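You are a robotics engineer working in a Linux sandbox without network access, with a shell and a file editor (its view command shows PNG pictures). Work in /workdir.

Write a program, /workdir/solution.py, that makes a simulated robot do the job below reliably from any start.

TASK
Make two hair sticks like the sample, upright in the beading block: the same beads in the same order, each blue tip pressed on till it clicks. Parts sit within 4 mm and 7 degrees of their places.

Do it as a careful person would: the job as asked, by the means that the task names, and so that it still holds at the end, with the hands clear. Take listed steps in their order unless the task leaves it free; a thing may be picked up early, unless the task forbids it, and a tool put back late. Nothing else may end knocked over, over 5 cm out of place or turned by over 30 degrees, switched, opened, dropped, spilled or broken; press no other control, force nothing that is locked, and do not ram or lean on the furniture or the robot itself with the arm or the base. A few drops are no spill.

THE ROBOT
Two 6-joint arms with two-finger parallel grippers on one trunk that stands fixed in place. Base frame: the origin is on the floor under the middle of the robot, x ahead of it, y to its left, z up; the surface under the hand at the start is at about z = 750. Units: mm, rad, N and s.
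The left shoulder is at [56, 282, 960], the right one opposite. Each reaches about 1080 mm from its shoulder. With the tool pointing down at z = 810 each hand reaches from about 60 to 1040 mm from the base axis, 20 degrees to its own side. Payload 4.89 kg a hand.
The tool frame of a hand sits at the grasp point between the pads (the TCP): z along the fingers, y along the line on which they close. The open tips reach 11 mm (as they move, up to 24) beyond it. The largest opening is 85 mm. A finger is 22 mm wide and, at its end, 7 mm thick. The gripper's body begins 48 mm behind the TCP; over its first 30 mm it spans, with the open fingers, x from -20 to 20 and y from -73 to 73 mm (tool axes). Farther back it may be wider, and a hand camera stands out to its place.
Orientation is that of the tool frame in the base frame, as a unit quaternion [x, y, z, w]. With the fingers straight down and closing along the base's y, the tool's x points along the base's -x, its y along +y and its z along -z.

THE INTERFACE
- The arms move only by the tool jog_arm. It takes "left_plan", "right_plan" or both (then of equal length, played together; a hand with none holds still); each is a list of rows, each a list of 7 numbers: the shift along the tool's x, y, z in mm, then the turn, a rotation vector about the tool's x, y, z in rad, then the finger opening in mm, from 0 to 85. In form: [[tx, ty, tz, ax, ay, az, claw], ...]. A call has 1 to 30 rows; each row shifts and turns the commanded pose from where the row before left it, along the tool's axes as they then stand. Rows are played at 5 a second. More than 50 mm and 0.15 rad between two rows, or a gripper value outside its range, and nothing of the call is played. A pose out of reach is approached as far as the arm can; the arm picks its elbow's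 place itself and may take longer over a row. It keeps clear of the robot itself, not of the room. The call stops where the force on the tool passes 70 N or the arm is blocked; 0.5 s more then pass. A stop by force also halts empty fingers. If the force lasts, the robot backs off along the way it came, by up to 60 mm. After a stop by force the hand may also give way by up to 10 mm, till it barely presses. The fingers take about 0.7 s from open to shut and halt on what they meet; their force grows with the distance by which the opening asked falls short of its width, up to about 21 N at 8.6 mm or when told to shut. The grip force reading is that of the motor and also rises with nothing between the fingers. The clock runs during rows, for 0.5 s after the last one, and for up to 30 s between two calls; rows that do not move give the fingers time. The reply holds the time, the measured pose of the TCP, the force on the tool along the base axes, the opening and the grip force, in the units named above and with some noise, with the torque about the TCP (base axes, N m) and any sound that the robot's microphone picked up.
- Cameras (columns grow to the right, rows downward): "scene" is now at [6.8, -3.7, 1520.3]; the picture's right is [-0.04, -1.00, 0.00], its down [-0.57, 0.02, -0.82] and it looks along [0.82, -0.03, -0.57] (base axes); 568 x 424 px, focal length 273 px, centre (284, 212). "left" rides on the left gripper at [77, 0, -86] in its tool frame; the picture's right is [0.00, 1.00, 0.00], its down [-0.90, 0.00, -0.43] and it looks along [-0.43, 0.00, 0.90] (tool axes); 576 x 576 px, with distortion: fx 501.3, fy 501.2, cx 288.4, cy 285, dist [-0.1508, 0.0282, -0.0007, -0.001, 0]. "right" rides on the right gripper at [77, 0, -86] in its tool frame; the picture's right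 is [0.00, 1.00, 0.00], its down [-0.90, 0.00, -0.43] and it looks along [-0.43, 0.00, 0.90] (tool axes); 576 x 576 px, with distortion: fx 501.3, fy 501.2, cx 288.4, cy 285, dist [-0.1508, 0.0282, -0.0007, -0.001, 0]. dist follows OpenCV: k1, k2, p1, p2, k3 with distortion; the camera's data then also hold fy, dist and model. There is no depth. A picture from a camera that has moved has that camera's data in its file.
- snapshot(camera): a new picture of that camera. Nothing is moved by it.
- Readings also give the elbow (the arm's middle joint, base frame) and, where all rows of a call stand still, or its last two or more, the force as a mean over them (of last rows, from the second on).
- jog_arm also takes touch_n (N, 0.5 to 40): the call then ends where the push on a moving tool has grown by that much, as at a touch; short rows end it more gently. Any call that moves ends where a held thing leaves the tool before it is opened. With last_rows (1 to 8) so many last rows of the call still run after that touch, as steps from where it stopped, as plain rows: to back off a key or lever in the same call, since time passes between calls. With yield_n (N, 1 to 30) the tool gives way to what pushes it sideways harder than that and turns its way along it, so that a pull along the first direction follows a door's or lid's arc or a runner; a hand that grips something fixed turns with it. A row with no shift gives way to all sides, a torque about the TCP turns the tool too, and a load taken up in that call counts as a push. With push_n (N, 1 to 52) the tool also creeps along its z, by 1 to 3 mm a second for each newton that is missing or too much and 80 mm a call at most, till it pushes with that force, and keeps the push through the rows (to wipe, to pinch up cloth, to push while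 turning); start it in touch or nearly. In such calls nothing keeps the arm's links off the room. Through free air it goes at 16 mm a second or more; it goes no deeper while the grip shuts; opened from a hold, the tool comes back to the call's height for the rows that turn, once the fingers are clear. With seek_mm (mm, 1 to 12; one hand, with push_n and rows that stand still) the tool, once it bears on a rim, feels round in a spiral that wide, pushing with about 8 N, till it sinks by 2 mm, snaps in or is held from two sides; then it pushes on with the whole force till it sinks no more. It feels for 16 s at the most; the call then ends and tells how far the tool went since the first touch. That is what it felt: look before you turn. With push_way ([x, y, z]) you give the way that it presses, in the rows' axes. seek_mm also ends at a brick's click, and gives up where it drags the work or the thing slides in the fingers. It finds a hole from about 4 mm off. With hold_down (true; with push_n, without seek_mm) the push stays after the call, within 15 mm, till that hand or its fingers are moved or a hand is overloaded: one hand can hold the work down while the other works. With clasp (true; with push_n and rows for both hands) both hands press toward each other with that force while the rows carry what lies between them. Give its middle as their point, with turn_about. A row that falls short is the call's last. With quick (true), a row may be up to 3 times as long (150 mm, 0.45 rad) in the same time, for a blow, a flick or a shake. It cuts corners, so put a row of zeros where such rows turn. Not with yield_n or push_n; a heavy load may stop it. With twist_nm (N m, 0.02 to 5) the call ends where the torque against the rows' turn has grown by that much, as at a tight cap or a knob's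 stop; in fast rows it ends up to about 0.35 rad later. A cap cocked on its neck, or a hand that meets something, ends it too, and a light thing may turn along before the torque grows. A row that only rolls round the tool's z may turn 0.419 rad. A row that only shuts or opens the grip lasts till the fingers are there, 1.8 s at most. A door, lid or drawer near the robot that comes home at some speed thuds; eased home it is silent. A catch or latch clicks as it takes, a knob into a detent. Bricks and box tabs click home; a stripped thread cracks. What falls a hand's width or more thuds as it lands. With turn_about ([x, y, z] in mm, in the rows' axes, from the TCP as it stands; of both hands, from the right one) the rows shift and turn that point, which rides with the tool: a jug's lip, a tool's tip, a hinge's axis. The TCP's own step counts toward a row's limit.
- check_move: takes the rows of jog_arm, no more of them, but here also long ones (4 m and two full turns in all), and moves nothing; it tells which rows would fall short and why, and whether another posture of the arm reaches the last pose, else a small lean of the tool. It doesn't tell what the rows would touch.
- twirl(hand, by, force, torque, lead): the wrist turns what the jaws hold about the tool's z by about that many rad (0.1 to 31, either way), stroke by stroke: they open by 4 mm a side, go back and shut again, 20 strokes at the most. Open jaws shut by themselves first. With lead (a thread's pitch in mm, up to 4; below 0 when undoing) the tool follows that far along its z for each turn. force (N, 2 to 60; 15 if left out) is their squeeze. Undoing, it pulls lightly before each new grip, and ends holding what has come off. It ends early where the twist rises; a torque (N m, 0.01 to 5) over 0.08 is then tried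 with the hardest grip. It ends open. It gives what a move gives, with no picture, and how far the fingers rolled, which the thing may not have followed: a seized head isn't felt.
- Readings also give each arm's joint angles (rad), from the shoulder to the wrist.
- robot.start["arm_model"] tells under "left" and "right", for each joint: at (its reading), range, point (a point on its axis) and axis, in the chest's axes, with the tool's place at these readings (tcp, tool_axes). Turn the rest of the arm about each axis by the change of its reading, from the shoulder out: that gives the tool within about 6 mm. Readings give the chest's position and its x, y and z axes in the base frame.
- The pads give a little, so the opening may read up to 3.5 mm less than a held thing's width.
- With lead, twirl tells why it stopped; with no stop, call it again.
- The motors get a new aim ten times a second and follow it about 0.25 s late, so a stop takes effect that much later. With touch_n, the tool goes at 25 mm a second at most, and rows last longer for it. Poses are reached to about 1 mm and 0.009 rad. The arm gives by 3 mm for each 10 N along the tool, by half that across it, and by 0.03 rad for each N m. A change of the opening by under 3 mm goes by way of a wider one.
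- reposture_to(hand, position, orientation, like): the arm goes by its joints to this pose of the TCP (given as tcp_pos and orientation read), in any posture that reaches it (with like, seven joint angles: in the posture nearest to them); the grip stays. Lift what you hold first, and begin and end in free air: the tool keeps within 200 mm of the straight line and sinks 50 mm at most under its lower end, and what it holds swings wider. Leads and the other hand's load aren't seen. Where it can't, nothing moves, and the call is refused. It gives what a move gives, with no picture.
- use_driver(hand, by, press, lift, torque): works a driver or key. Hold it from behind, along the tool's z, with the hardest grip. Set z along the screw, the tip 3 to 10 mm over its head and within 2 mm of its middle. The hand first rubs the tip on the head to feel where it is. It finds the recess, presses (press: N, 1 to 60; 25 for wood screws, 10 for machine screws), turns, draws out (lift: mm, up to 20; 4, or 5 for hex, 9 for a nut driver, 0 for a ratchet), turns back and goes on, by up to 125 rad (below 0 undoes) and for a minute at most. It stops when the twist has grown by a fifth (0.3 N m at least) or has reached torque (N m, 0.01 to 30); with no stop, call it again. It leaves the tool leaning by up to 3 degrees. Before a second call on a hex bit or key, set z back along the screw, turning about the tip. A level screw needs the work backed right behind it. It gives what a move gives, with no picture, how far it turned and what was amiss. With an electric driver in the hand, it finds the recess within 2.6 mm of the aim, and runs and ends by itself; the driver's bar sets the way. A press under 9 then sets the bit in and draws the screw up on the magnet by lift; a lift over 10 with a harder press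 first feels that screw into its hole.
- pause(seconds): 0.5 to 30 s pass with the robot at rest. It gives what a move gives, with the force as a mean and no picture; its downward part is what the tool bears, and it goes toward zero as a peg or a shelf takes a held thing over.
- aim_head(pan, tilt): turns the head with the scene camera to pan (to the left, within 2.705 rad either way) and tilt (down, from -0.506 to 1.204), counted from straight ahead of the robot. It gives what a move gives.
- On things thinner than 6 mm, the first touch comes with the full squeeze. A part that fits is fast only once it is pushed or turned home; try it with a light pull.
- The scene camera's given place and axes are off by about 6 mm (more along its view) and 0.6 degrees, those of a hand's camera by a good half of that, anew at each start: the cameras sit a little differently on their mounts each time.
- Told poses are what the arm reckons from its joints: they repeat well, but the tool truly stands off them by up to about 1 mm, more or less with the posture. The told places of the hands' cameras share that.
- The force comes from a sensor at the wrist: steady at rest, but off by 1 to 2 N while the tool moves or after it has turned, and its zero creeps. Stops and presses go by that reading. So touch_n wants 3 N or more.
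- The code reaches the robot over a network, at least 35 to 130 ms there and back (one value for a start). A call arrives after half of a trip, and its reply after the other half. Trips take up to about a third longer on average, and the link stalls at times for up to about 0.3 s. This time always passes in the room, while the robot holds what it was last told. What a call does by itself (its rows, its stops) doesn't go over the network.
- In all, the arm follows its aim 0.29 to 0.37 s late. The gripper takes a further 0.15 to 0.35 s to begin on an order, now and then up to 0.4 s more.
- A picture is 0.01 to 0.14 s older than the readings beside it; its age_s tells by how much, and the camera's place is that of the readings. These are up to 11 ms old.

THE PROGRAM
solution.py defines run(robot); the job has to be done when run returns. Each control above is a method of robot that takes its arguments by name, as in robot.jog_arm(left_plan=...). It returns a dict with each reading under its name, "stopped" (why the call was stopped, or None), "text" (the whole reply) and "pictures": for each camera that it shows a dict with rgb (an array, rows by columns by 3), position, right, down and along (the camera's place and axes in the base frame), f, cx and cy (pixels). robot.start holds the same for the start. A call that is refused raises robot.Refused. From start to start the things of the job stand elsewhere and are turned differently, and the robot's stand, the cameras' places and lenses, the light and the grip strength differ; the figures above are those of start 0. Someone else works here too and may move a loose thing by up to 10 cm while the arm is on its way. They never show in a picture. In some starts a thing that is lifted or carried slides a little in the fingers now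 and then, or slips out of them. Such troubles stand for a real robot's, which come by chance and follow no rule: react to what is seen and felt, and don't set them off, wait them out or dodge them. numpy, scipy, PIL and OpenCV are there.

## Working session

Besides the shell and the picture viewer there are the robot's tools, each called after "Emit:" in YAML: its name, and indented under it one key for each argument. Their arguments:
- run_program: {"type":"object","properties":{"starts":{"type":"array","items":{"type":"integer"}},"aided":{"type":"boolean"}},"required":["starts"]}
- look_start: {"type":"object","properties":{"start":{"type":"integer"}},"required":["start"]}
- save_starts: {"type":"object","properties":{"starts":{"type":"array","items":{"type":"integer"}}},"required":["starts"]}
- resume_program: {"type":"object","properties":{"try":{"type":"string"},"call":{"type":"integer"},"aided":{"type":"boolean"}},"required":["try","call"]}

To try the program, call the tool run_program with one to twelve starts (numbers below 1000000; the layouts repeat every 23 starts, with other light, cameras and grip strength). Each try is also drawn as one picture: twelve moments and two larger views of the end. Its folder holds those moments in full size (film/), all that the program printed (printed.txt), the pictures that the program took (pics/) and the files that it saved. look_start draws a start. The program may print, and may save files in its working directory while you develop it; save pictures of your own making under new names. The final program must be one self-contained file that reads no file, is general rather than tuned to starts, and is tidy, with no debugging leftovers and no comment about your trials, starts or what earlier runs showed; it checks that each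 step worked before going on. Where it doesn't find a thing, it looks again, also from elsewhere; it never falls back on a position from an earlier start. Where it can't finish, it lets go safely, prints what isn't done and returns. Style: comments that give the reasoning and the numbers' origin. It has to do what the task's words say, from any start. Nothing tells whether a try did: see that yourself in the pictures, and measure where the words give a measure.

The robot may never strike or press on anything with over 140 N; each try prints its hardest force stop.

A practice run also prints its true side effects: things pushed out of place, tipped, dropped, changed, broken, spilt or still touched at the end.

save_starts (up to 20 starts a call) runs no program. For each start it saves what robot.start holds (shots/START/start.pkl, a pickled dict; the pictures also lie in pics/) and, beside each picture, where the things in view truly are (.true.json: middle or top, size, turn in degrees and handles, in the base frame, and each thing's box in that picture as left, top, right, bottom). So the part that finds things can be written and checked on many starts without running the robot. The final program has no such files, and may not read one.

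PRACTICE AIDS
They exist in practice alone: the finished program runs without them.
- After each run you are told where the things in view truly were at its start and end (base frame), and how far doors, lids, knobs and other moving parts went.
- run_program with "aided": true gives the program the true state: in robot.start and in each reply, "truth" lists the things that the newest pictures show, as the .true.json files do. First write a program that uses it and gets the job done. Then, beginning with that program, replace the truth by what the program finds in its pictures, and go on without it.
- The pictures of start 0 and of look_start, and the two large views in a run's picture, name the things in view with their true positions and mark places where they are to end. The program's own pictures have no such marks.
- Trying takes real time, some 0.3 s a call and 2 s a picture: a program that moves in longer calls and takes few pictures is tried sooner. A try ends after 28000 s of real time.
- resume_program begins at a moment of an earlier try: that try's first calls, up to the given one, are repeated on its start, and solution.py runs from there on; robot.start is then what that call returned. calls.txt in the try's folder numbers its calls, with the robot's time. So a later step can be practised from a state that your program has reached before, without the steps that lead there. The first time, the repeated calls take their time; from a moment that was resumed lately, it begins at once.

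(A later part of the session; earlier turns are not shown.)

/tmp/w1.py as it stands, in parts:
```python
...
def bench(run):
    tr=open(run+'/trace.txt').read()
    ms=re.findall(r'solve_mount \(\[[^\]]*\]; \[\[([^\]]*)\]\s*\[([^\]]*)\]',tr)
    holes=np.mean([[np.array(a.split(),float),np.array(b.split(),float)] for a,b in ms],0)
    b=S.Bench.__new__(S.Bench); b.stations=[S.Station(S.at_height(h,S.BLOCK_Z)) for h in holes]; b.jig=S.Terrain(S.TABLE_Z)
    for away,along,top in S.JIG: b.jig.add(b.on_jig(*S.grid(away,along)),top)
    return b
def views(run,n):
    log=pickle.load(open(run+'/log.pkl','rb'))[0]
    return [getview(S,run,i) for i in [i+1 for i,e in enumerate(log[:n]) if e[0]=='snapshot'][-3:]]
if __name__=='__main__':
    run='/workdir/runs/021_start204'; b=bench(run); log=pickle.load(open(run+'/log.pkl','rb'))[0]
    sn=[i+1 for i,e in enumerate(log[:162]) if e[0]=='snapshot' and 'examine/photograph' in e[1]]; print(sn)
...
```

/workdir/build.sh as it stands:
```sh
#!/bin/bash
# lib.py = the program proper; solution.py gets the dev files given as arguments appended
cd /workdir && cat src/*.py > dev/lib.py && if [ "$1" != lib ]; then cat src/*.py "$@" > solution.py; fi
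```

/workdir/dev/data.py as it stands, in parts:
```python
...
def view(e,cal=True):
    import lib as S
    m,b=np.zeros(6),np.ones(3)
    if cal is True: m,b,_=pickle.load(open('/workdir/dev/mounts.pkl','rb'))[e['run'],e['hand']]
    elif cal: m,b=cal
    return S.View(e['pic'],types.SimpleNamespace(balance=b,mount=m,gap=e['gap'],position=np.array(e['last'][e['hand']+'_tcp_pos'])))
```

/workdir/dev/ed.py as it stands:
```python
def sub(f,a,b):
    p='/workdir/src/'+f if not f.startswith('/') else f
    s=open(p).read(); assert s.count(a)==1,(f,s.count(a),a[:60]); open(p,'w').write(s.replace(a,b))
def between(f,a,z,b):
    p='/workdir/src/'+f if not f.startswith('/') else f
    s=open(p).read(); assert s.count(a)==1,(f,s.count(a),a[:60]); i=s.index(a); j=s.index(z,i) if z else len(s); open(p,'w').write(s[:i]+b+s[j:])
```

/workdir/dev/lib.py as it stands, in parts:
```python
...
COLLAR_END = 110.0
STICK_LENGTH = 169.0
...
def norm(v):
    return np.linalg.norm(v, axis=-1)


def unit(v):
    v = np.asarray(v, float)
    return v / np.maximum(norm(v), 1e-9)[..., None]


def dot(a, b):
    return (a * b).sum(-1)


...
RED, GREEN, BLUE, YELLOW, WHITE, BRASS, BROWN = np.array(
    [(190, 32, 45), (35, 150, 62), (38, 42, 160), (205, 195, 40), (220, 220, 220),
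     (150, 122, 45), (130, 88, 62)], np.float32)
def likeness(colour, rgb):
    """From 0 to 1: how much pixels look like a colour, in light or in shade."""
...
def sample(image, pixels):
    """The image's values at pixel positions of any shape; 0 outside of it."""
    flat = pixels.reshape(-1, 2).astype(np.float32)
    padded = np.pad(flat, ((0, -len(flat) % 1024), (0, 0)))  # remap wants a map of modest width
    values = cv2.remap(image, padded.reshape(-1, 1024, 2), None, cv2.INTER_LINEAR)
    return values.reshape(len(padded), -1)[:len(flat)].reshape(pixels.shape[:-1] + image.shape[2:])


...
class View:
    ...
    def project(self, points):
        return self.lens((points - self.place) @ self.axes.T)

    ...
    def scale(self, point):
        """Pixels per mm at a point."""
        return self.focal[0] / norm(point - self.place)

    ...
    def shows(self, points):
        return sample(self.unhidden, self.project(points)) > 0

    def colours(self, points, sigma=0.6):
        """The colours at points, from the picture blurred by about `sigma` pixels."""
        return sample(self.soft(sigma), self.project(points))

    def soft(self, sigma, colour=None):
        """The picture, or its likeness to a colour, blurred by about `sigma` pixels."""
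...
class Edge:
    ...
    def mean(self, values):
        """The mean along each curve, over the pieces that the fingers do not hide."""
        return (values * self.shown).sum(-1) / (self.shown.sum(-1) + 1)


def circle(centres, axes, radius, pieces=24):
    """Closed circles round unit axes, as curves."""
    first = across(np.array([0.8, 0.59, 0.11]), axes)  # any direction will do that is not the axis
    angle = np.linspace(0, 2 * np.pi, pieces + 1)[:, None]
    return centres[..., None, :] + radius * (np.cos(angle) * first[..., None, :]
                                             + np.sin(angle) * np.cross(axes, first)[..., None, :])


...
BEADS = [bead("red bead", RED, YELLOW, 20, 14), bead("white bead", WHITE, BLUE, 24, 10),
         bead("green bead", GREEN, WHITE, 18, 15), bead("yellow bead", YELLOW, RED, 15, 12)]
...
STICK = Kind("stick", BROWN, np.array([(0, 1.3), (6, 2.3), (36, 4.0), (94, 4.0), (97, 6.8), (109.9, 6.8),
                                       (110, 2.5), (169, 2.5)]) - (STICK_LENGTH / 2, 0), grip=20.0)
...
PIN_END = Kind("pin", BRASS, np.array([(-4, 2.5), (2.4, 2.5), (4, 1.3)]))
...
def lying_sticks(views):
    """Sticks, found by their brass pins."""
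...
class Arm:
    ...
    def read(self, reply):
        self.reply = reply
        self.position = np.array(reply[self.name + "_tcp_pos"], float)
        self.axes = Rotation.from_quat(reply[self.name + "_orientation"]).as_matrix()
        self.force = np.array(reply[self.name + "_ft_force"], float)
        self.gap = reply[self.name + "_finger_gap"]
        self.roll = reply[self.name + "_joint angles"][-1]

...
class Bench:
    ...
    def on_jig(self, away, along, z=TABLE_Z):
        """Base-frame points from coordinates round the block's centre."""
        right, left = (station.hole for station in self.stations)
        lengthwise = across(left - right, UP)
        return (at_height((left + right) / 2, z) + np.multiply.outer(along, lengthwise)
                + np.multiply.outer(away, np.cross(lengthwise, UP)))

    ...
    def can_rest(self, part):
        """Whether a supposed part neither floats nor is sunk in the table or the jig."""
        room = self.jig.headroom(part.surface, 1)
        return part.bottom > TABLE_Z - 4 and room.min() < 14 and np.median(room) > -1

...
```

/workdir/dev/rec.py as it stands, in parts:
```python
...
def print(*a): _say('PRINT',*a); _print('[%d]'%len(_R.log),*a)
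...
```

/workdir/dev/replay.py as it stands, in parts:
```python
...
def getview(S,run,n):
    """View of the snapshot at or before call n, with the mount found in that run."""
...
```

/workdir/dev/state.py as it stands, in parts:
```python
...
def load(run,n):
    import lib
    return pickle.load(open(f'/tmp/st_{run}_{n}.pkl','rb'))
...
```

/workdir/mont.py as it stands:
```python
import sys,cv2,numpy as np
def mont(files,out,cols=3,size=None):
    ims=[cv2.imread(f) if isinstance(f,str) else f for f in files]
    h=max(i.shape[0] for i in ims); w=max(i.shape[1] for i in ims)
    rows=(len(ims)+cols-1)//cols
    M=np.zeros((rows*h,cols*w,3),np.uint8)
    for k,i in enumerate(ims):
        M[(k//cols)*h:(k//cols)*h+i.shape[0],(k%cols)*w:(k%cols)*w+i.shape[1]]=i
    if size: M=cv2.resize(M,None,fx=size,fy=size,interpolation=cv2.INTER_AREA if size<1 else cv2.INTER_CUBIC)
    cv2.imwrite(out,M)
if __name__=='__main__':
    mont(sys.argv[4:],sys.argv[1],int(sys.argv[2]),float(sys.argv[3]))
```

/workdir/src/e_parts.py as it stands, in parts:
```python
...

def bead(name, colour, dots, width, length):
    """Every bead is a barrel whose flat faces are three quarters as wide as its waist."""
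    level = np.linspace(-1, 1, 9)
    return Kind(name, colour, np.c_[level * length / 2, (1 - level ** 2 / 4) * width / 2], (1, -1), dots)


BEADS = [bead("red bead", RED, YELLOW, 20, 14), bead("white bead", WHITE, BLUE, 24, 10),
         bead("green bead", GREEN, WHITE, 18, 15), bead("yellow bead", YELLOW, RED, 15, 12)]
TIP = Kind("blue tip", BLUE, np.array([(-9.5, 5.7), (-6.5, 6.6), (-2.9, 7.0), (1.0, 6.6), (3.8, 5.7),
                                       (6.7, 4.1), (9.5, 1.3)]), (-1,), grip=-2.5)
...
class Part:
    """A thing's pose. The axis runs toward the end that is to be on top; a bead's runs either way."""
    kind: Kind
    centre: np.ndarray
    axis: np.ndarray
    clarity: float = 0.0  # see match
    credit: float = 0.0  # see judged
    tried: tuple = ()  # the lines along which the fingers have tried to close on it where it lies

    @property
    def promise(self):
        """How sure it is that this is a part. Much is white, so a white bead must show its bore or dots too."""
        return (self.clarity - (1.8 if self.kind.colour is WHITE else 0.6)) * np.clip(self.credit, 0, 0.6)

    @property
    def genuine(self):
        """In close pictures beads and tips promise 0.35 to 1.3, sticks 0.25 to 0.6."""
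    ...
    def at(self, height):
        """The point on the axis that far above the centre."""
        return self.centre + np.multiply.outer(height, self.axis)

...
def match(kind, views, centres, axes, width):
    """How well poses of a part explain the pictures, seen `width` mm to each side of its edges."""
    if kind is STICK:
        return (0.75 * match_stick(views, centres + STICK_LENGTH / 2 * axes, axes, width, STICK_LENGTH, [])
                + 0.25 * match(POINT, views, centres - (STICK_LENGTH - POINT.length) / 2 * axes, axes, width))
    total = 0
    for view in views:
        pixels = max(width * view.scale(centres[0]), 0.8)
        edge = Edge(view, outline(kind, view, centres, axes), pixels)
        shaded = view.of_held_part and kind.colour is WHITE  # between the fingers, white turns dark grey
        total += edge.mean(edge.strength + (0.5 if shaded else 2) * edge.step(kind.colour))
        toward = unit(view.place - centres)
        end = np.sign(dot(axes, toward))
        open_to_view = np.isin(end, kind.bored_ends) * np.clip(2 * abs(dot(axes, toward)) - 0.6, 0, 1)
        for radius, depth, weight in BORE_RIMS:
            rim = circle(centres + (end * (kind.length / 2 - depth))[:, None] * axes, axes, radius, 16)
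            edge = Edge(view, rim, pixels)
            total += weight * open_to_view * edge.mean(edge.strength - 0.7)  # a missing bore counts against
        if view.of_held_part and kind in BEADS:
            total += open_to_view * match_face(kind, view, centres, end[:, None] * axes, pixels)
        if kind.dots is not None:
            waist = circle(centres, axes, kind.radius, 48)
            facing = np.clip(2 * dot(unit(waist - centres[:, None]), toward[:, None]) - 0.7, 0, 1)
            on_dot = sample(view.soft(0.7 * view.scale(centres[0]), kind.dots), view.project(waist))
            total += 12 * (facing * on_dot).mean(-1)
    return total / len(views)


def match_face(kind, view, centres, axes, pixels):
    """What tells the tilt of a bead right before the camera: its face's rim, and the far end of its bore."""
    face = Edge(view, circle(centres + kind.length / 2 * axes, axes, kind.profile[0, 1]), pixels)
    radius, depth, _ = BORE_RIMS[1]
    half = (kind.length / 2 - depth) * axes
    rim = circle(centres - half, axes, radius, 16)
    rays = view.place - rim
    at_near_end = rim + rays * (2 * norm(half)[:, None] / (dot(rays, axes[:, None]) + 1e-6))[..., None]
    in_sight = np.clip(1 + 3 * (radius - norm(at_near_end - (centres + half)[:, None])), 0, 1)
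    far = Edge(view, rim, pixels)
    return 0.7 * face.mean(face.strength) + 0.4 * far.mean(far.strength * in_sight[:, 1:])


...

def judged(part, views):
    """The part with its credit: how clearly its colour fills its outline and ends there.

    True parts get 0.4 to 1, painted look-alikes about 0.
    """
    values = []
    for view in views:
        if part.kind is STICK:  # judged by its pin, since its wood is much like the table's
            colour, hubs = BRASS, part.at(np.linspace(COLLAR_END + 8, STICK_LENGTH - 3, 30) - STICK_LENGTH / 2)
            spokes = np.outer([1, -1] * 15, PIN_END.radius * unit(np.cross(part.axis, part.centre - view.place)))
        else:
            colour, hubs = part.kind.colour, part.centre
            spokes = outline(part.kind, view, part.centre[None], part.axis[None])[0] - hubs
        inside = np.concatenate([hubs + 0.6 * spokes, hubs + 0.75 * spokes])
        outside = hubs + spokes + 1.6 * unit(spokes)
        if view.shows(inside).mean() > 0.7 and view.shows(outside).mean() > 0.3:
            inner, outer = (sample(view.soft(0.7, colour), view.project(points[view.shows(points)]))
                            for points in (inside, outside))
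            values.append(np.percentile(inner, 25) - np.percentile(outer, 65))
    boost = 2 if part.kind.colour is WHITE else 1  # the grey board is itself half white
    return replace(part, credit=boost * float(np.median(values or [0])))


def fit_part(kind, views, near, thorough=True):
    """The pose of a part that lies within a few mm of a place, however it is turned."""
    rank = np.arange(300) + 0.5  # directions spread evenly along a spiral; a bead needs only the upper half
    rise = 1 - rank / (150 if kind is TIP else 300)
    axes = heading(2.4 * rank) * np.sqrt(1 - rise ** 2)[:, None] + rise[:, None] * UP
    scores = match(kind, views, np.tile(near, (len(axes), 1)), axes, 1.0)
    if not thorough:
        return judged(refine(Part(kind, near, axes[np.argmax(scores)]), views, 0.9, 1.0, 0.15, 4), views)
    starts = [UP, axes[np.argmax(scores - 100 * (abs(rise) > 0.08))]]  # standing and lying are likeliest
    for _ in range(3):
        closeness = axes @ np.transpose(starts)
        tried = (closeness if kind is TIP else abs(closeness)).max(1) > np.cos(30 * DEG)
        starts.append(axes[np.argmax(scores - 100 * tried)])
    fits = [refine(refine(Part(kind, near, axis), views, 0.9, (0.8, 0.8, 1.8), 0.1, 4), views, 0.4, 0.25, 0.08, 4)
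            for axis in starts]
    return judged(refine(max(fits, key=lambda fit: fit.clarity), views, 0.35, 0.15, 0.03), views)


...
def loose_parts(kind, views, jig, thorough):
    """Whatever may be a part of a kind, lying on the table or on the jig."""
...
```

```bash
cd /workdir; cat > /tmp/w3.py <<'E'
import sys; sys.path.insert(0,'/workdir/dev')
from w1 import *
import replay as RP, functools
_pl=pickle.load; cache={}
def pl(f):
    if f.name.endswith('log.pkl'):
        if f.name not in cache: cache.clear(); cache[f.name]=_pl(f)
        return cache[f.name]
    return _pl(f)
pickle.load=pl
D=pickle.load(open('/tmp/wh0.pkl','rb'))+pickle.load(open('/tmp/wh1.pkl','rb')); W=S.BEADS[1]
for d in D:
    vs=[getview(S,d['run'],n) for n in d['sn']]; c,a=d['c'],d['a']; vs=[v for v in vs if v.shows(c)] or vs
    bore=[];dots=[];face=[];cos=[]
    for v in vs:
        t=S.unit(v.place-c); e=np.sign(a@t); top=c+e*5*a; cos.append(abs(a@t))
        f=v.colours(S.circle(top,a,6.5,24)); fg=np.percentile(f.mean(-1),25)
        hole=v.colours(np.concatenate([S.circle(top-1.2*e*a,a,r,12) for r in (0.7,1.4,2.1)])).mean(-1)
        bore.append(1-np.percentile(hole,25)/(fg+1)); face.append(np.percentile(S.likeness(S.WHITE,f),25))
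        waist=S.circle(c,a,12,48); facing=np.clip(2*S.dot(S.unit(waist-c),t)-.7,0,1)
        dots.append(12*(facing*S.sample(v.soft(.7*v.scale(c),W.dots),v.project(waist))).mean())
    v=vs[0]; u=v.project(c); s=v.scale(c)
    g=np.stack(np.meshgrid(np.linspace(-18,18,64),np.linspace(-18,18,64)),-1)*s+u
    d.update(bore=np.median(bore),dots=np.mean(dots),face=np.median(face),cos=np.median(cos),n=len(vs),dist=S.norm(v.place-c),im=S.sample(v.rgb,g).clip(0,255).astype(np.uint8)[:,:,::-1])
pickle.dump(D,open('/tmp/wh.pkl','wb'))
E
python3 /tmp/w3.py; cat > /tmp/w4.py <<'E'
import pickle,cv2,numpy as np,sys
sys.path.insert(0,'/workdir')
from mont import mont
D=pickle.load(open('/tmp/wh.pkl','rb'))
pr=lambda d:(d['cl']-1.8)*min(d['cr'],.6)
D.sort(key=lambda d:-pr(d)); ims=[]
print([sum(pr(d)>t for d in D) for t in (.6,.4,.19,0,-9)])
for d in [d for d in D if pr(d)<.5][:150]:
    im=np.zeros((100,88,3),np.uint8); im[:64,:64]=d['im']
    for k,t in enumerate((f"{d['cl']:.1f} {d['cr']:.2f}",f"b{d['bore']:.2f} d{d['dots']:.1f}",f"{pr(d):.2f} c{d['cos']:.1f}")): cv2.putText(im,t,(0,74+11*k),0,.36,(0,255,255))
    ims.append(im)
mont(ims,'/tmp/m.png',17)
E
python3 /tmp/w4.py
```

```text
[231, 304, 342, 360, 389]
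```

View /tmp/m.png

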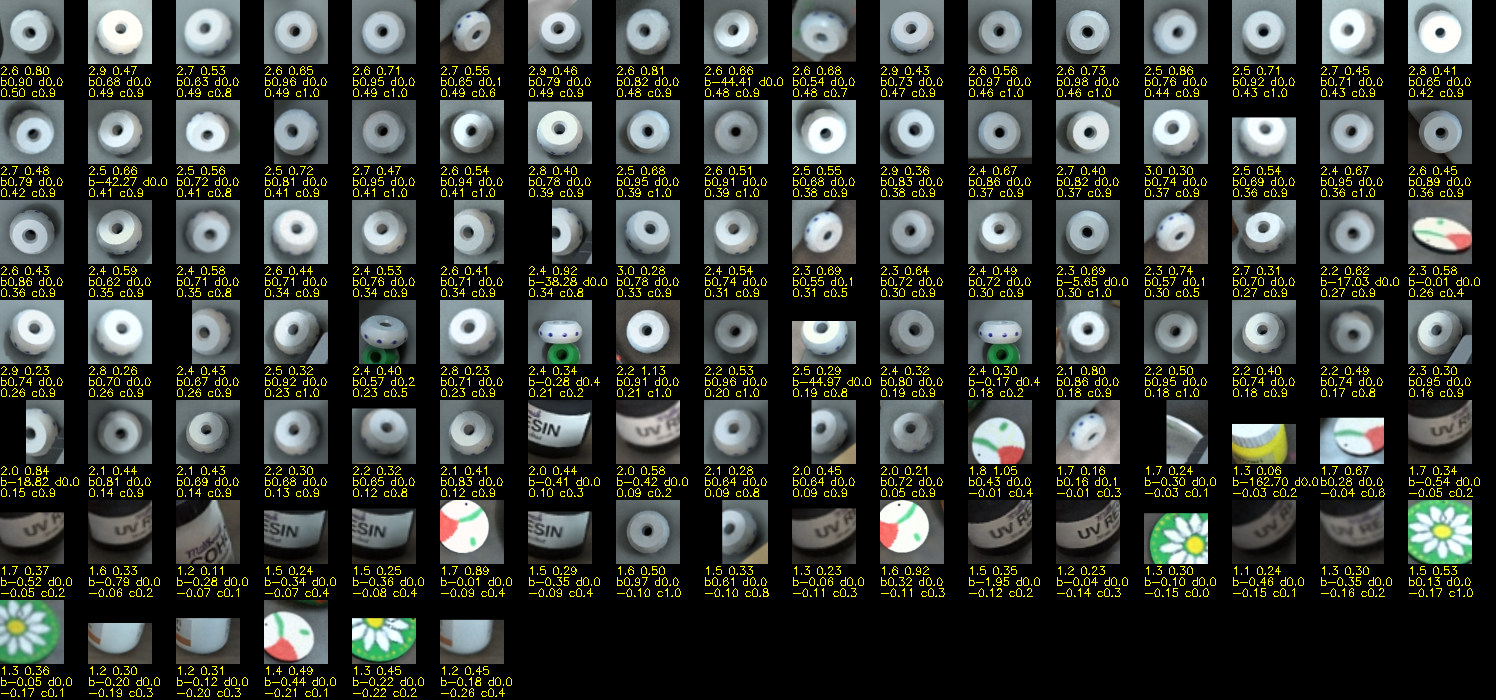

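```bash
cd /workdir/dev; cat > /tmp/e.py <<'E'
from ed import *
f='../src/e_parts.py'
sub(f,'''    credit: float = 0.0  # see judged
''','''    credit: float = 0.0  # see judged
    marks: float = 0.0  # see marks_shown
''')
sub(f,'''        return (self.clarity - (1.8 if self.kind.colour is WHITE else 0.6)) * np.clip(self.credit, 0, 0.6)
''','''        doubt = 2.2 - 3 * self.marks if self.kind.colour is WHITE else 0.6  # the clarity that look-alikes reach
        return (self.clarity - doubt) * np.clip(self.credit, 0, 0.6)
''')
between(f,'''            waist = circle(centres, axes, kind.radius, 48)
            facing''','def match_face','''            total += match_dots(kind, view, centres, axes)
    return total / len(views)


def match_dots(kind, view, centres, axes):
    """How much of the dots' colour shows on that half of a bead's waist which faces the camera."""
    waist = circle(centres, axes, kind.radius, 48)
    facing = np.clip(2 * dot(unit(waist - centres[:, None]), unit(view.place - centres)[:, None]) - 0.7, 0, 1)
    on_dot = sample(view.soft(0.7 * view.scale(centres[0]), kind.dots), view.project(waist))
    return 12 * (facing * on_dot).mean(-1)


''')
sub(f,'''def judged(part, views):''','''def marks_shown(bead, view):
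    """From 0 to 0.5: how clearly a picture shows a white bead's dark bore or, from the side, its dots."""
    facing = bead.axis @ unit(view.place - bead.centre)
    end = bead.at(np.sign(facing) * (bead.kind.length / 2 - 1))
    bore, face = (circle(end, bead.axis, np.reshape(radii, (-1, 1, 1))) for radii in ((0.7, 1.4, 2.1), 6.5))
    darkness = 0
    if abs(facing) > 0.45 and view.shows(face).all():  # beads get 0.55 or more, printed and painted things under 0.3
        darkness = 1 - np.percentile(view.colours(bore), 25) / (np.percentile(view.colours(face), 25) + 1)
    dots = match_dots(bead.kind, view, bead.centre[None], bead.axis[None])[0]
    return np.clip(max(darkness - 0.2, 2 * dots), 0, 0.5)


def judged(part, views):''')
sub(f,'''    boost = 2 if part.kind.colour is WHITE else 1  # the grey board is itself half white
    return replace(part, credit=boost * float(np.median(values or [0])))
''','''    credit = float(np.median(values or [0]))
    if part.kind.colour is not WHITE:
        return replace(part, credit=credit)
    marks = float(np.median([marks_shown(part, view) for view in views if view.shows(part.centre)] or [0]))
    return replace(part, credit=max(2 * credit, marks), marks=marks)  # the grey board is itself half white
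''')
sub(f,'def bead(name, colour','def bead_kind(name, colour')
between(f,'BEADS = [bead(','TIP = Kind','''BEADS = [bead_kind("red bead", RED, YELLOW, 20, 14), bead_kind("white bead", WHITE, BLUE, 24, 10),
         bead_kind("green bead", GREEN, WHITE, 18, 15), bead_kind("yellow bead", YELLOW, RED, 15, 12)]
''')
E
PYTHONPATH=. python3 /tmp/e.py; cd ..; ./build.sh lib; awk 'length>120' src/*.py; cat >> dev/w1.py <<'E'
_pl=pickle.load; _cache={}
def _load(f):
    if f.name.endswith('log.pkl'):
        if f.name not in _cache: _cache.clear(); _cache[f.name]=_pl(f)
        return _cache[f.name]
    return _pl(f)
pickle.load=_load
def crop(v,c,r=18,n=64):
    g=np.stack(np.meshgrid(np.linspace(-r,r,n),np.linspace(-r,r,n)),-1)*v.scale(c)+v.project(c)
    return S.sample(v.rgb,g).clip(0,255).astype(np.uint8)[:,:,::-1]
E
cat > /tmp/w5.py <<'E'
import sys; sys.path.insert(0,'/workdir/dev')
from w1 import *
from mont import mont
W=S.BEADS[1]; out=[]
if sys.argv[1]=='close':
    for d in pickle.load(open('/tmp/wh.pkl','rb')):
        vs=[getview(S,d['run'],n) for n in d['sn']]; vs=[v for v in vs if v.shows(d['c'])] or vs
        p=S.judged(S.Part(W,d['c'],d['a'],d['cl']),vs); out.append((p.promise,p.clarity,p.credit,p.marks,d['im']))
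else:
    for run in ['/workdir/runs/'+r for r in ('021_start204','021_start185','020_start158','020_start155','018_start123','018_start122','021_start197')]:
        b=bench(run); log=pickle.load(open(run+'/log.pkl','rb'))[0]
        sn=[i+1 for i,e in enumerate(log) if e[0]=='snapshot' and ('cover/photograph' in e[1] or 'look_round/photograph' in e[1])]
        for k in range(0,len(sn),3):
            vs=[getview(S,run,n) for n in sn[k:k+3]]
            for p in S.loose_parts(W,vs,b.jig,False):
                if p.credit>0.15: out.append((p.promise,p.clarity,p.credit,p.marks,crop(next((v for v in vs if v.shows(p.centre)),vs[0]),p.centre)))
out.sort(key=lambda o:-o[0]); ims=[]; print(len(out),[sum(o[0]>t for o in out) for t in (1.5,1,.6,.4,.19,0)])
for pr,cl,cr,mk,c in [o for o in out if o[0]<(.85 if sys.argv[1]=='close' else 1.45)][:60]:
    im=np.zeros((90,72,3),np.uint8); im[:64,:64]=c
    for k,t in enumerate((f"{cl:.1f} {cr:.2f}",f"m{mk:.1f} {pr:.2f}")): cv2.putText(im,t,(0,74+11*k),0,.36,(0,255,255))
    ims.append(im)
mont(ims,f'/tmp/m_{sys.argv[1]}.png',20)
E
(python3 /tmp/w5.py close > /tmp/o0 2>&1 &) ; python3 /tmp/w5.py far; sleep 5; cat /tmp/o0; python3 -c "
import cv2,numpy as np
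a,b=cv2.imread('/tmp/m_close.png'),cv2.imread('/tmp/m_far.png'); cv2.imwrite('/tmp/m.png',np.vstack([a,np.full((6,a.shape[1],3),255,np.uint8),b]))"
```

```text
167 [np.int64(34), np.int64(80), np.int64(99), np.int64(106), np.int64(117), np.int64(135)]
389 [np.int64(80), np.int64(283), np.int64(341), np.int64(350), np.int64(356), np.int64(360)]
```

View /tmp/m.png

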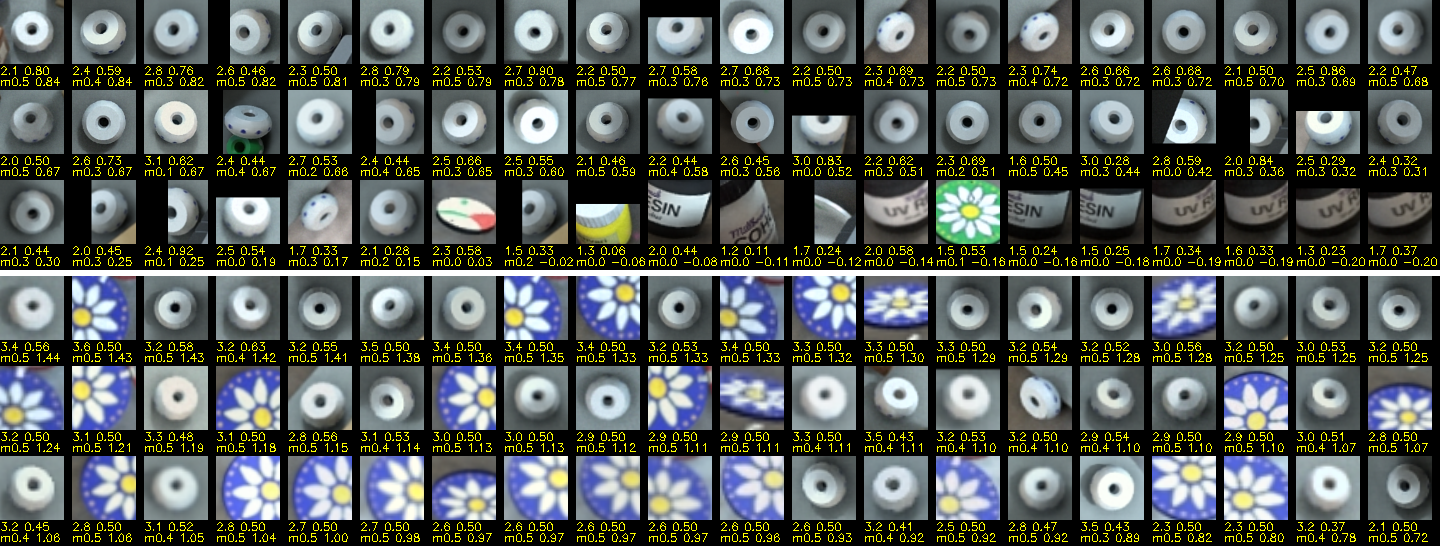

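```bash
cd /workdir/dev; cat > /tmp/e.py <<'E'
from ed import *
f='../src/e_parts.py'
sub(f,'''    marks: float = 0.0  # see marks_shown
''','''    hollowness: float = 0.0  # see bore_shown
''')
sub(f,'''        doubt = 2.2 - 3 * self.marks if self.kind.colour is WHITE else 0.6  # the clarity that look-alikes reach
''','''        doubt = 1.8 - 2.4 * self.hollowness if self.kind.colour is WHITE else 0.6  # the clarity of look-alikes
''')
between(f,'''            total += match_dots(''','def match_face','''            waist = circle(centres, axes, kind.radius, 48)
            facing = np.clip(2 * dot(unit(waist - centres[:, None]), toward[:, None]) - 0.7, 0, 1)
            on_dot = sample(view.soft(0.7 * view.scale(centres[0]), kind.dots), view.project(waist))
            total += 12 * (facing * on_dot).mean(-1)
    return total / len(views)


''')
between(f,'def marks_shown','''def judged(part, views):''','''def bore_shown(bead, views):
    """From 0 to 0.5: how clearly pictures show a dark bore in a bead's face."""
    darkness = []  # beads get 0.55 or more, printed and painted things under 0.3
    for view in views:
        facing = bead.axis @ unit(view.place - bead.centre)
        end = bead.at(np.sign(facing) * (bead.kind.length / 2 - 1))
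        rings = [circle(end, bead.axis, np.reshape(radii, (-1, 1, 1))) for radii in ((0.7, 1.4, 2.1), 6.5)]
        if abs(facing) > 0.45 and view.shows(rings[1]).all():
            bore, face = (np.percentile(view.colours(ring).mean(-1), 25) for ring in rings)
            darkness.append(1 - bore / (face + 1))
    return float(np.clip(1.5 * (np.median(darkness or [0]) - 0.3), 0, 0.5))


''')
between(f,'''    marks = float(np.median(''','def fit_part','''    hollowness = bore_shown(part, views)  # the grey board is itself half white, so the colour says less
    return replace(part, credit=max(2 * credit, hollowness), hollowness=hollowness)


''')
E
PYTHONPATH=. python3 /tmp/e.py; cd ..; ./build.sh lib; awk 'length>120' src/*.py; sed -i 's/p\.marks/p.hollowness/g; s/else 1.45)/else 1.25)/' /tmp/w5.py
(python3 /tmp/w5.py close > /tmp/o0 2>&1 &) ; python3 /tmp/w5.py far; sleep 5; cat /tmp/o0; python3 -c "
import cv2,numpy as np
a,b=cv2.imread('/tmp/m_close.png'),cv2.imread('/tmp/m_far.png'); cv2.imwrite('/tmp/m.png',np.vstack([a,np.full((6,a.shape[1],3),255,np.uint8),b]))"
```

```text
136 [np.int64(38), np.int64(70), np.int64(82), np.int64(88), np.int64(102), np.int64(120)]
389 [np.int64(117), np.int64(325), np.int64(355), np.int64(358), np.int64(362), np.int64(364)]
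```

View /tmp/m.png

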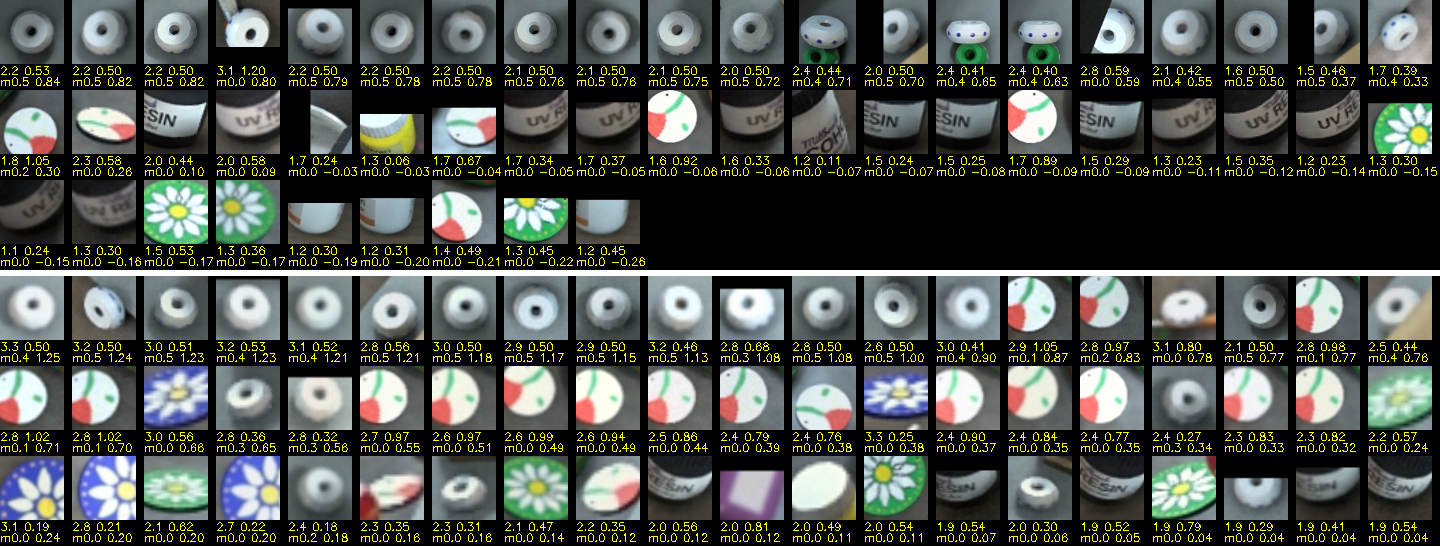

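```bash
cd /workdir/dev; cat > /tmp/e.py <<'E'
from ed import *
f='../src/e_parts.py'
sub(f,'view.colours(ring).mean(-1), 25)','view.colours(ring).max(-1), 25)')
E
PYTHONPATH=. python3 /tmp/e.py; cd ..; ./build.sh lib; 
(python3 /tmp/w5.py close > /tmp/o0 2>&1 &) ; python3 /tmp/w5.py far; sleep 5; cat /tmp/o0; python3 -c "
import cv2,numpy as np
a,b=cv2.imread('/tmp/m_close.png'),cv2.imread('/tmp/m_far.png'); cv2.imwrite('/tmp/m.png',np.vstack([a[:180],np.full((6,a.shape[1],3),255,np.uint8),b[:180]]))"; for k in red green yellow blue stick; do echo $k; grep -h "examine $k" runs/0{15,16,17,18,19,20,21}_*/trace.txt | sed 's/ guess.*//; s/.*cl=//; s/cr=//' | awk '{c=$2>0.6?0.6:$2; printf "%.2f(%.1f,%.2f)\n", ($1-0.6)*c,$1,$2}' | sort -n | head -12 | tr '\n' ' '; echo; done; echo tips; grep -h "fit_upright_tip" runs/0{18,20,21}_*/trace.txt | sed 's/.*cl=//; s/cr=//' | awk '{c=$2>0.6?0.6:$2; printf "%.2f(%.1f,%.2f)\n", ($1-0.6)*c,$1,$2}' | sort -n | head -12 | tr '\n' ' '
```

```text
136 [np.int64(38), np.int64(70), np.int64(81), np.int64(88), np.int64(102), np.int64(120)]
389 [np.int64(117), np.int64(324), np.int64(355), np.int64(358), np.int64(361), np.int64(363)]
red
0.50(1.4,0.82) 0.50(1.4,0.84) 0.54(1.5,0.92) 0.58(1.6,0.88) 0.59(1.6,0.82) 0.62(1.6,0.91) 0.64(1.7,0.86) 0.67(1.7,0.90) 0.68(1.7,0.80) 0.69(1.8,0.95) 0.69(1.8,0.96) 0.71(1.8,0.88) 
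green
0.51(1.4,0.74) 0.53(1.5,0.81) 0.54(1.5,0.82) 0.57(1.6,0.84) 0.58(1.6,0.79) 0.59(1.6,0.74) 0.59(1.6,0.83) 0.61(1.6,0.79) 0.61(1.6,0.80) 0.61(1.6,0.84) 0.62(2.0,0.44) 0.63(1.6,0.71) 
yellow
0.60(1.6,0.94) 0.67(1.7,0.86) 1.05(2.4,0.90) 1.07(2.4,0.79) 1.12(2.5,0.67) 1.12(2.5,0.71) 1.15(2.5,0.91) 1.15(2.5,0.92) 1.16(2.5,0.87) 1.17(2.5,0.91) 1.17(2.5,0.91) 1.18(2.7,0.55) 
blue
0.21(1.3,0.31) 0.29(1.1,0.77) 0.33(1.3,0.47) 0.41(1.3,0.74) 0.46(1.4,0.59) 0.50(1.4,0.67) 0.50(1.4,0.71) 0.51(1.4,0.89) 0.51(1.4,0.89) 0.52(1.5,0.62) 0.52(1.5,0.94) 0.53(1.5,0.87) 
stick
0.20(1.1,0.37) 0.22(1.3,0.30) 0.22(1.3,0.30) 0.23(1.4,0.30) 0.24(1.3,0.34) 0.24(1.4,0.29) 0.24(1.4,0.29) 0.24(1.5,0.26) 0.25(1.3,0.34) 0.25(1.4,0.31) 0.26(1.4,0.31) 0.26(1.4,0.31) 
tips
0.87(2.0,0.92) 0.91(2.1,0.93) 0.92(2.1,0.91) 0.94(2.2,0.92) 0.94(2.2,0.93) 0.95(2.2,0.76) 0.95(2.2,0.77) 0.96(2.2,0.75) 0.96(2.2,0.89) 0.96(2.2,0.91) 0.96(2.2,0.94) 0.98(2.2,0.76) 
```

View /tmp/m.png

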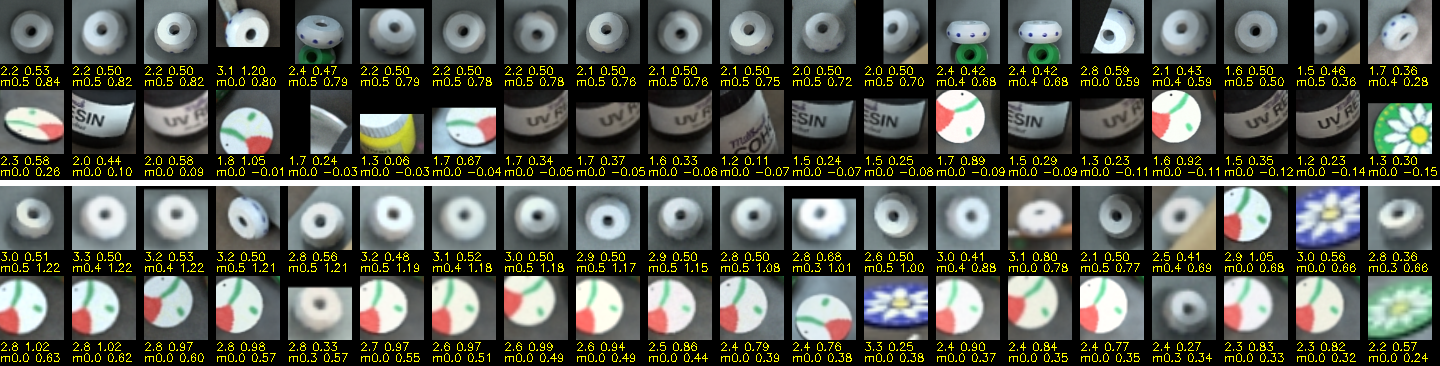

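```bash
cd /workdir; cat > /tmp/s2.py <<'E'
import sys; sys.path.insert(0,'/workdir/dev')
from w1 import *
import os
runs=sorted(glob.glob('/workdir/runs/01[578]_*')+glob.glob('/workdir/runs/02[01]_*'))[int(sys.argv[1])::2]
out=[]
for run in runs:
    if not os.path.exists(run+'/log.pkl'): continue
    b=bench(run); log=pickle.load(open(run+'/log.pkl','rb'))[0]; tr=open(run+'/trace.txt').read()
    ex=[i+1 for i,e in enumerate(log) if e[0]=='snapshot' and 'examine/photograph' in e[1]]
    G=[('close',[i for i in ex if i<=int(n)][-3:]) for n in re.findall(r'\[(\d+)\] examine .* guess stick',tr)]
    if int(run.split('start')[1])%3==0:
        sn=[i+1 for i,e in enumerate(log) if e[0]=='snapshot' and 'cover/photograph' in e[1]]; G+=[('far',sn[k:k+3]) for k in range(0,len(sn),3)]
    for how,sn in G:
        vs=[getview(S,run,n) for n in sn]
        for p in S.lying_sticks(vs):
            out.append(dict(run=run,how=how,sn=sn,c=p.centre,a=p.axis,cl=p.clarity,cr=p.credit,rest=b.can_rest(p),im=crop(next((v for v in vs if v.shows(p.at(50))),vs[0]),p.at(50),45,80)))
    pickle.dump(out,open(f'/tmp/sk{sys.argv[1]}.pkl','wb'))
print('done')
E
(nohup python3 /tmp/s2.py 0 >/tmp/o0 2>&1 &); (nohup python3 /tmp/s2.py 1 >/tmp/o1 2>&1 &) 
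T="runs/018_*/trace.txt runs/02[01]_*/trace.txt"
lo(){ sort -n | head -${1:-10} | tr '\n' ' '; echo; }
for k in red white green yellow blue stick; do echo "== $k"; echo -n "refind cl: "; cat $T | grep "refind $k" | sed 's/.*cl=//; s/ cr=/,/; s/ .*//' | lo 14;  echo -n "held cl: "; cat $T | grep "fit_held $k" | sed 's/.*cl=//; s/ .*//' | lo; done
echo -n "pin cl: "; cat $T | grep "fit_pin" | sed 's/;.*//; s/.*cl=//; s/ .*//' | lo
for k in red white green yellow; do echo -n "arrived $k: "; cat $T | grep -B1 "has_arrived True" | grep "; $k" | sed 's/.*cl=//; s/ .*//' | lo;  echo -n "not arrived $k: "; cat $T | grep -B1 "has_arrived False" | grep "; $k" | sed 's/.*cl=//; s/ .*//' | lo; done
for i in $(seq 55); do grep -q done /tmp/o0 && grep -q done /tmp/o1 && break; sleep 10; done; cat /tmp/o0 /tmp/o1
```

```text
== red
refind cl: 0.50,-0.07 1.30,0.85 1.39,0.81 1.61,0.99 1.74,0.64 1.77,0.95 1.93,0.98 1.94,0.82 1.98,0.70 2.03,0.83 2.05,0.66 2.05,1.00 2.06,0.98 2.12,0.99 
held cl: 1.88 2.52 2.60 2.60 2.62 2.64 2.76 2.78 2.80 2.82 
== white
refind cl: 2.15,0.25 2.69,0.42 2.87,0.67 2.96,0.51 2.96,0.64 2.98,0.73 3.03,0.27 3.05,0.03 3.05,0.45 3.05,0.53 3.06,0.44 3.09,0.63 3.11,0.44 3.13,0.56 
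held cl: 1.55 1.67 1.70 1.85 2.01 2.04 2.07 2.11 2.14 2.18 
== green
refind cl: -0.45,0.00 -0.44,0.00 -0.42,0.00 -0.10,0.00 1.60,0.88 1.77,0.87 1.80,0.86 1.86,0.80 1.93,0.85 1.95,0.50 1.95,0.86 1.96,0.86 1.97,0.88 2.00,0.80 
held cl: 2.12 2.31 2.33 2.43 2.52 2.65 2.68 2.80 2.80 2.85 
== yellow
refind cl: -0.38,0.00 0.05,-0.02 0.10,0.00 2.06,0.60 2.42,0.55 2.78,0.94 2.94,0.99 2.97,0.79 3.12,0.91 3.16,0.92 3.19,0.97 3.19,0.98 3.20,0.94 3.21,0.99 
held cl: 1.63 1.68 1.89 1.96 2.03 2.11 2.49 2.60 2.67 2.89 
== blue
refind cl: 0.42,0.00 0.90,0.58 1.57,0.50 1.58,0.49 1.60,0.75 1.61,0.49 1.66,0.48 1.67,0.83 1.69,0.49 1.70,0.75 1.73,0.46 1.76,0.82 1.77,0.72 1.77,0.74 
held cl: 0.99 1.33 1.39 1.54 1.54 1.63 1.71 1.74 1.76 1.77 
== stick
refind cl: 0.94,0.78 1.10,0.55 1.14,0.04 1.14,0.64 1.18,0.60 1.18,0.63 1.20,0.75 1.21,0.65 1.23,0.64 1.24,0.54 1.24,0.75 1.25,0.76 1.25,0.84 1.28,0.76 
held cl: 0.00 0.00 0.00 0.00 1.14 1.30 1.31 1.31 1.31 1.31 
pin cl: 1.21 1.25 1.27 1.29 1.32 1.36 1.36 1.39 1.39 1.39 
arrived red: 2.14 2.17 2.22 2.23 2.24 2.24 2.25 2.26 2.26 2.30 
not arrived red: 
arrived white: 2.13 2.22 2.24 2.27 2.28 2.29 2.30 2.32 2.35 2.35 
not arrived white: 
arrived green: 2.47 2.50 2.55 2.56 2.64 2.71 2.71 2.72 2.72 2.74 
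not arrived green: 
arrived yellow: 2.32 2.34 2.37 2.39 2.44 2.45 2.46 2.46 2.47 2.48 
not arrived yellow: 
done
done
```

```bash
cd /workdir; grep -A3 "fit_held stick.*cl=0.00" runs/018_*/trace.txt runs/02[01]_*/trace.txt | sed 's/  */ /g' | cut -c1-200; cat > /tmp/s3.py <<'E'
import pickle,cv2,numpy as np,sys
sys.path.insert(0,'/workdir')
from mont import mont
D=pickle.load(open('/tmp/sk0.pkl','rb'))+pickle.load(open('/tmp/sk1.pkl','rb'))
pr=lambda d:(d['cl']-.6)*np.clip(d['cr'],0,.6)
D.sort(key=lambda d:-pr(d)); ims=[]
for how in ('close','far'):
    E=[d for d in D if d['how']==how and d['cr']>0.02]
    print(how,len(E),[int(sum(pr(d)>t for d in E)) for t in (.4,.3,.19,.1,.05,0)])
    for d in [d for d in E if pr(d)<(.21 if how=='close' else .12)][:34]:
        im=np.zeros((106,84,3),np.uint8); im[:80,:80]=d['im']
        for k,t in enumerate((f"{d['cl']:.1f} {d['cr']:.2f} {d['c'][2]:.0f}",f"{pr(d):.2f} {how} {int(d['rest'])}")): cv2.putText(im,t,(0,90+11*k),0,.36,(0,255,255))
        ims.append(im)
mont(ims,'/tmp/m.png',17)
E
python3 /tmp/s3.py
```

```text
runs/020_start155/trace.txt:[204] fit_held stick c=[27.57 -0.29 20.85] a=[-1. 0. -0.01] cl=0.00 cr=0.00 0.4s
runs/020_start155/trace.txt:[205] fit_held stick c=[27.57 -0.28 20.86] a=[-1. 0. -0.01] cl=0.00 cr=0.00 0.4s
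runs/020_start155/trace.txt-[208] STOPPED make_sticks/insist/add/set_down/line/play stopped in row 8 (right hand): the force on the tool changed by as much as was asked; the commanded pose now lies on
runs/020_start155/trace.txt-[210] set_down None 1.1s
runs/020_start155/trace.txt-[217] examine stick c=[ 741.36 -120.99 764.31] a=[-0.76 -0.64 0.04] cl=1.63 cr=0.59 guess stick c=[ 740.67 -120.74 764.3 ] a=[-0.77 -0.64 0.02] cl=9.00 cr=1.00 3.8s
--
runs/021_start197/trace.txt:[202] fit_held stick c=[24.05 0.15 18.47] a=[-1. 0. -0.02] cl=0.00 cr=0.00 0.7s
runs/021_start197/trace.txt:[203] fit_held stick c=[23.99 0.15 18.43] a=[-1. -0. -0.01] cl=0.00 cr=0.00 0.6s
runs/021_start197/trace.txt-[206] STOPPED make_sticks/insist/add/set_down/line/play stopped in row 7 (right hand): the force on the tool changed by as much as was asked; the commanded pose now lies on
runs/021_start197/trace.txt-[208] set_down None 1.6s
runs/021_start197/trace.txt-[215] examine stick c=[ 739.85 -120.57 764.32] a=[-0.77 -0.64 0.04] cl=1.54 cr=0.50 guess stick c=[ 740.56 -120.03 764.88] a=[-0.77 -0.64 0.02] cl=9.00 cr=1.00 5.1s
close 201 [104, 152, 187, 193, 193, 201]
far 192 [3, 13, 67, 124, 155, 188]
```

View /tmp/m.png

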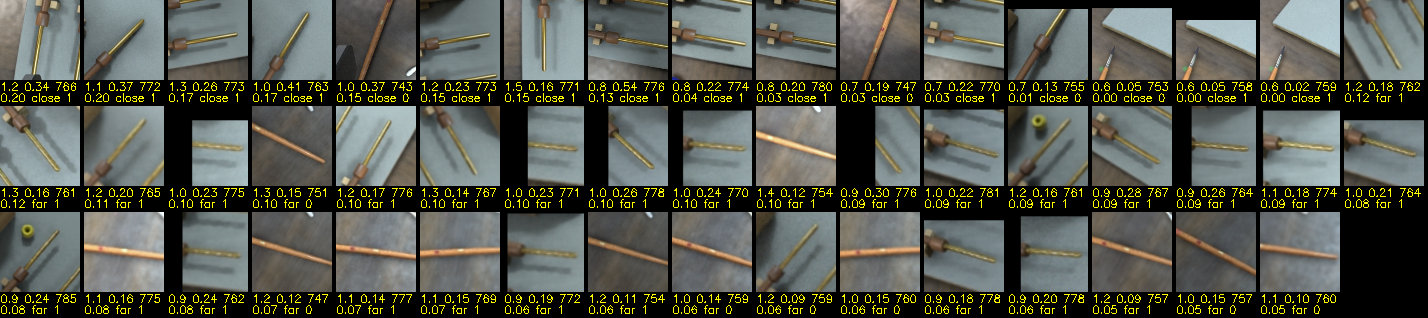

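```bash
cd /workdir; cat > /tmp/s4.py <<'E'
import sys; sys.path.insert(0,'/workdir/dev')
from w1 import *
from lib import *
D=pickle.load(open('/tmp/sk0.pkl','rb'))+pickle.load(open('/tmp/sk1.pkl','rb')); B={}
for d in D:
    b=B.get(d['run']) or B.setdefault(d['run'],bench(d['run'])); b.jig=None
    part=Part(STICK,d['c'],d['a']); vs=[getview(S,d['run'],n) for n in d['sn']]
    d['false']=norm((part.at(55)-b.on_jig(-110,-345))[:2])<110; vals=[]
    for view in vs:
        hubs=part.at(np.linspace(COLLAR_END + 8, STICK_LENGTH - 3, 30) - STICK_LENGTH / 2)
        spokes = np.outer([1, -1] * 15, PIN_END.radius * unit(np.cross(part.axis, part.centre - view.place)))
        inside = np.concatenate([hubs + 0.6 * spokes, hubs + 0.75 * spokes]); outside = hubs + spokes + 1.6 * unit(spokes)
        if view.shows(inside).mean() > 0.7 and view.shows(outside).mean() > 0.3:
            inner, outer = (sample(view.soft(0.7, BRASS), view.project(points[view.shows(points)])) for points in (inside, outside))
            vals.append([np.percentile(inner,q) - np.percentile(outer, 65) for q in (25,50,75)])
    d['v']=np.median(vals,0) if vals else np.zeros(3)
pickle.dump(D,open('/tmp/sk.pkl','wb'))
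for how in ('close','far'):
    for f in (False,True):
        E=[d for d in D if d['how']==how and d['false']==f and (f or d['cl']>.95)]; V=np.array([d['v'] for d in E]); cl=np.array([d['cl'] for d in E])
        q=[50,90,98,100] if f else [0,2,10,50]
        print(how,'false' if f else 'true',len(E),'cl',np.percentile(cl,q)); print(np.percentile(V,q,axis=0).T); print('promise',np.percentile((cl[:,None]-.6)*V.clip(0,.6),q,axis=0).T)
E
python3 /tmp/s4.py
```

```text
close true 190 cl [1.02 1.17 1.33 1.59]
[[0.16 0.28 0.32 0.42]
 [0.3  0.42 0.52 0.6 ]
 [0.5  0.59 0.67 0.74]]
promise [[0.15 0.2  0.27 0.41]
 [0.21 0.31 0.37 0.58]
 [0.25 0.34 0.44 0.59]]
close false 3 cl [1.01 1.2  1.24 1.25]
[[0.34 0.36 0.37 0.37]
 [0.36 0.39 0.4  0.4 ]
 [0.39 0.41 0.41 0.41]]
promise [[0.15 0.21 0.22 0.22]
 [0.16 0.22 0.23 0.24]
 [0.17 0.23 0.25 0.25]]
far true 136 cl [0.96 0.99 1.07 1.36]
[[-0.03  0.08  0.18  0.26]
 [ 0.11  0.2   0.25  0.35]
 [ 0.19  0.29  0.32  0.43]]
promise [[0.   0.04 0.1  0.19]
 [0.04 0.11 0.14 0.25]
 [0.07 0.13 0.18 0.3 ]]
far false 37 cl [0.96 1.23 1.42 1.5 ]
[[0.11 0.15 0.16 0.17]
 [0.15 0.2  0.2  0.2 ]
 [0.18 0.22 0.23 0.24]]
promise [[0.04 0.07 0.11 0.15]
 [0.06 0.1  0.14 0.18]
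 [0.07 0.12 0.16 0.2 ]]
```

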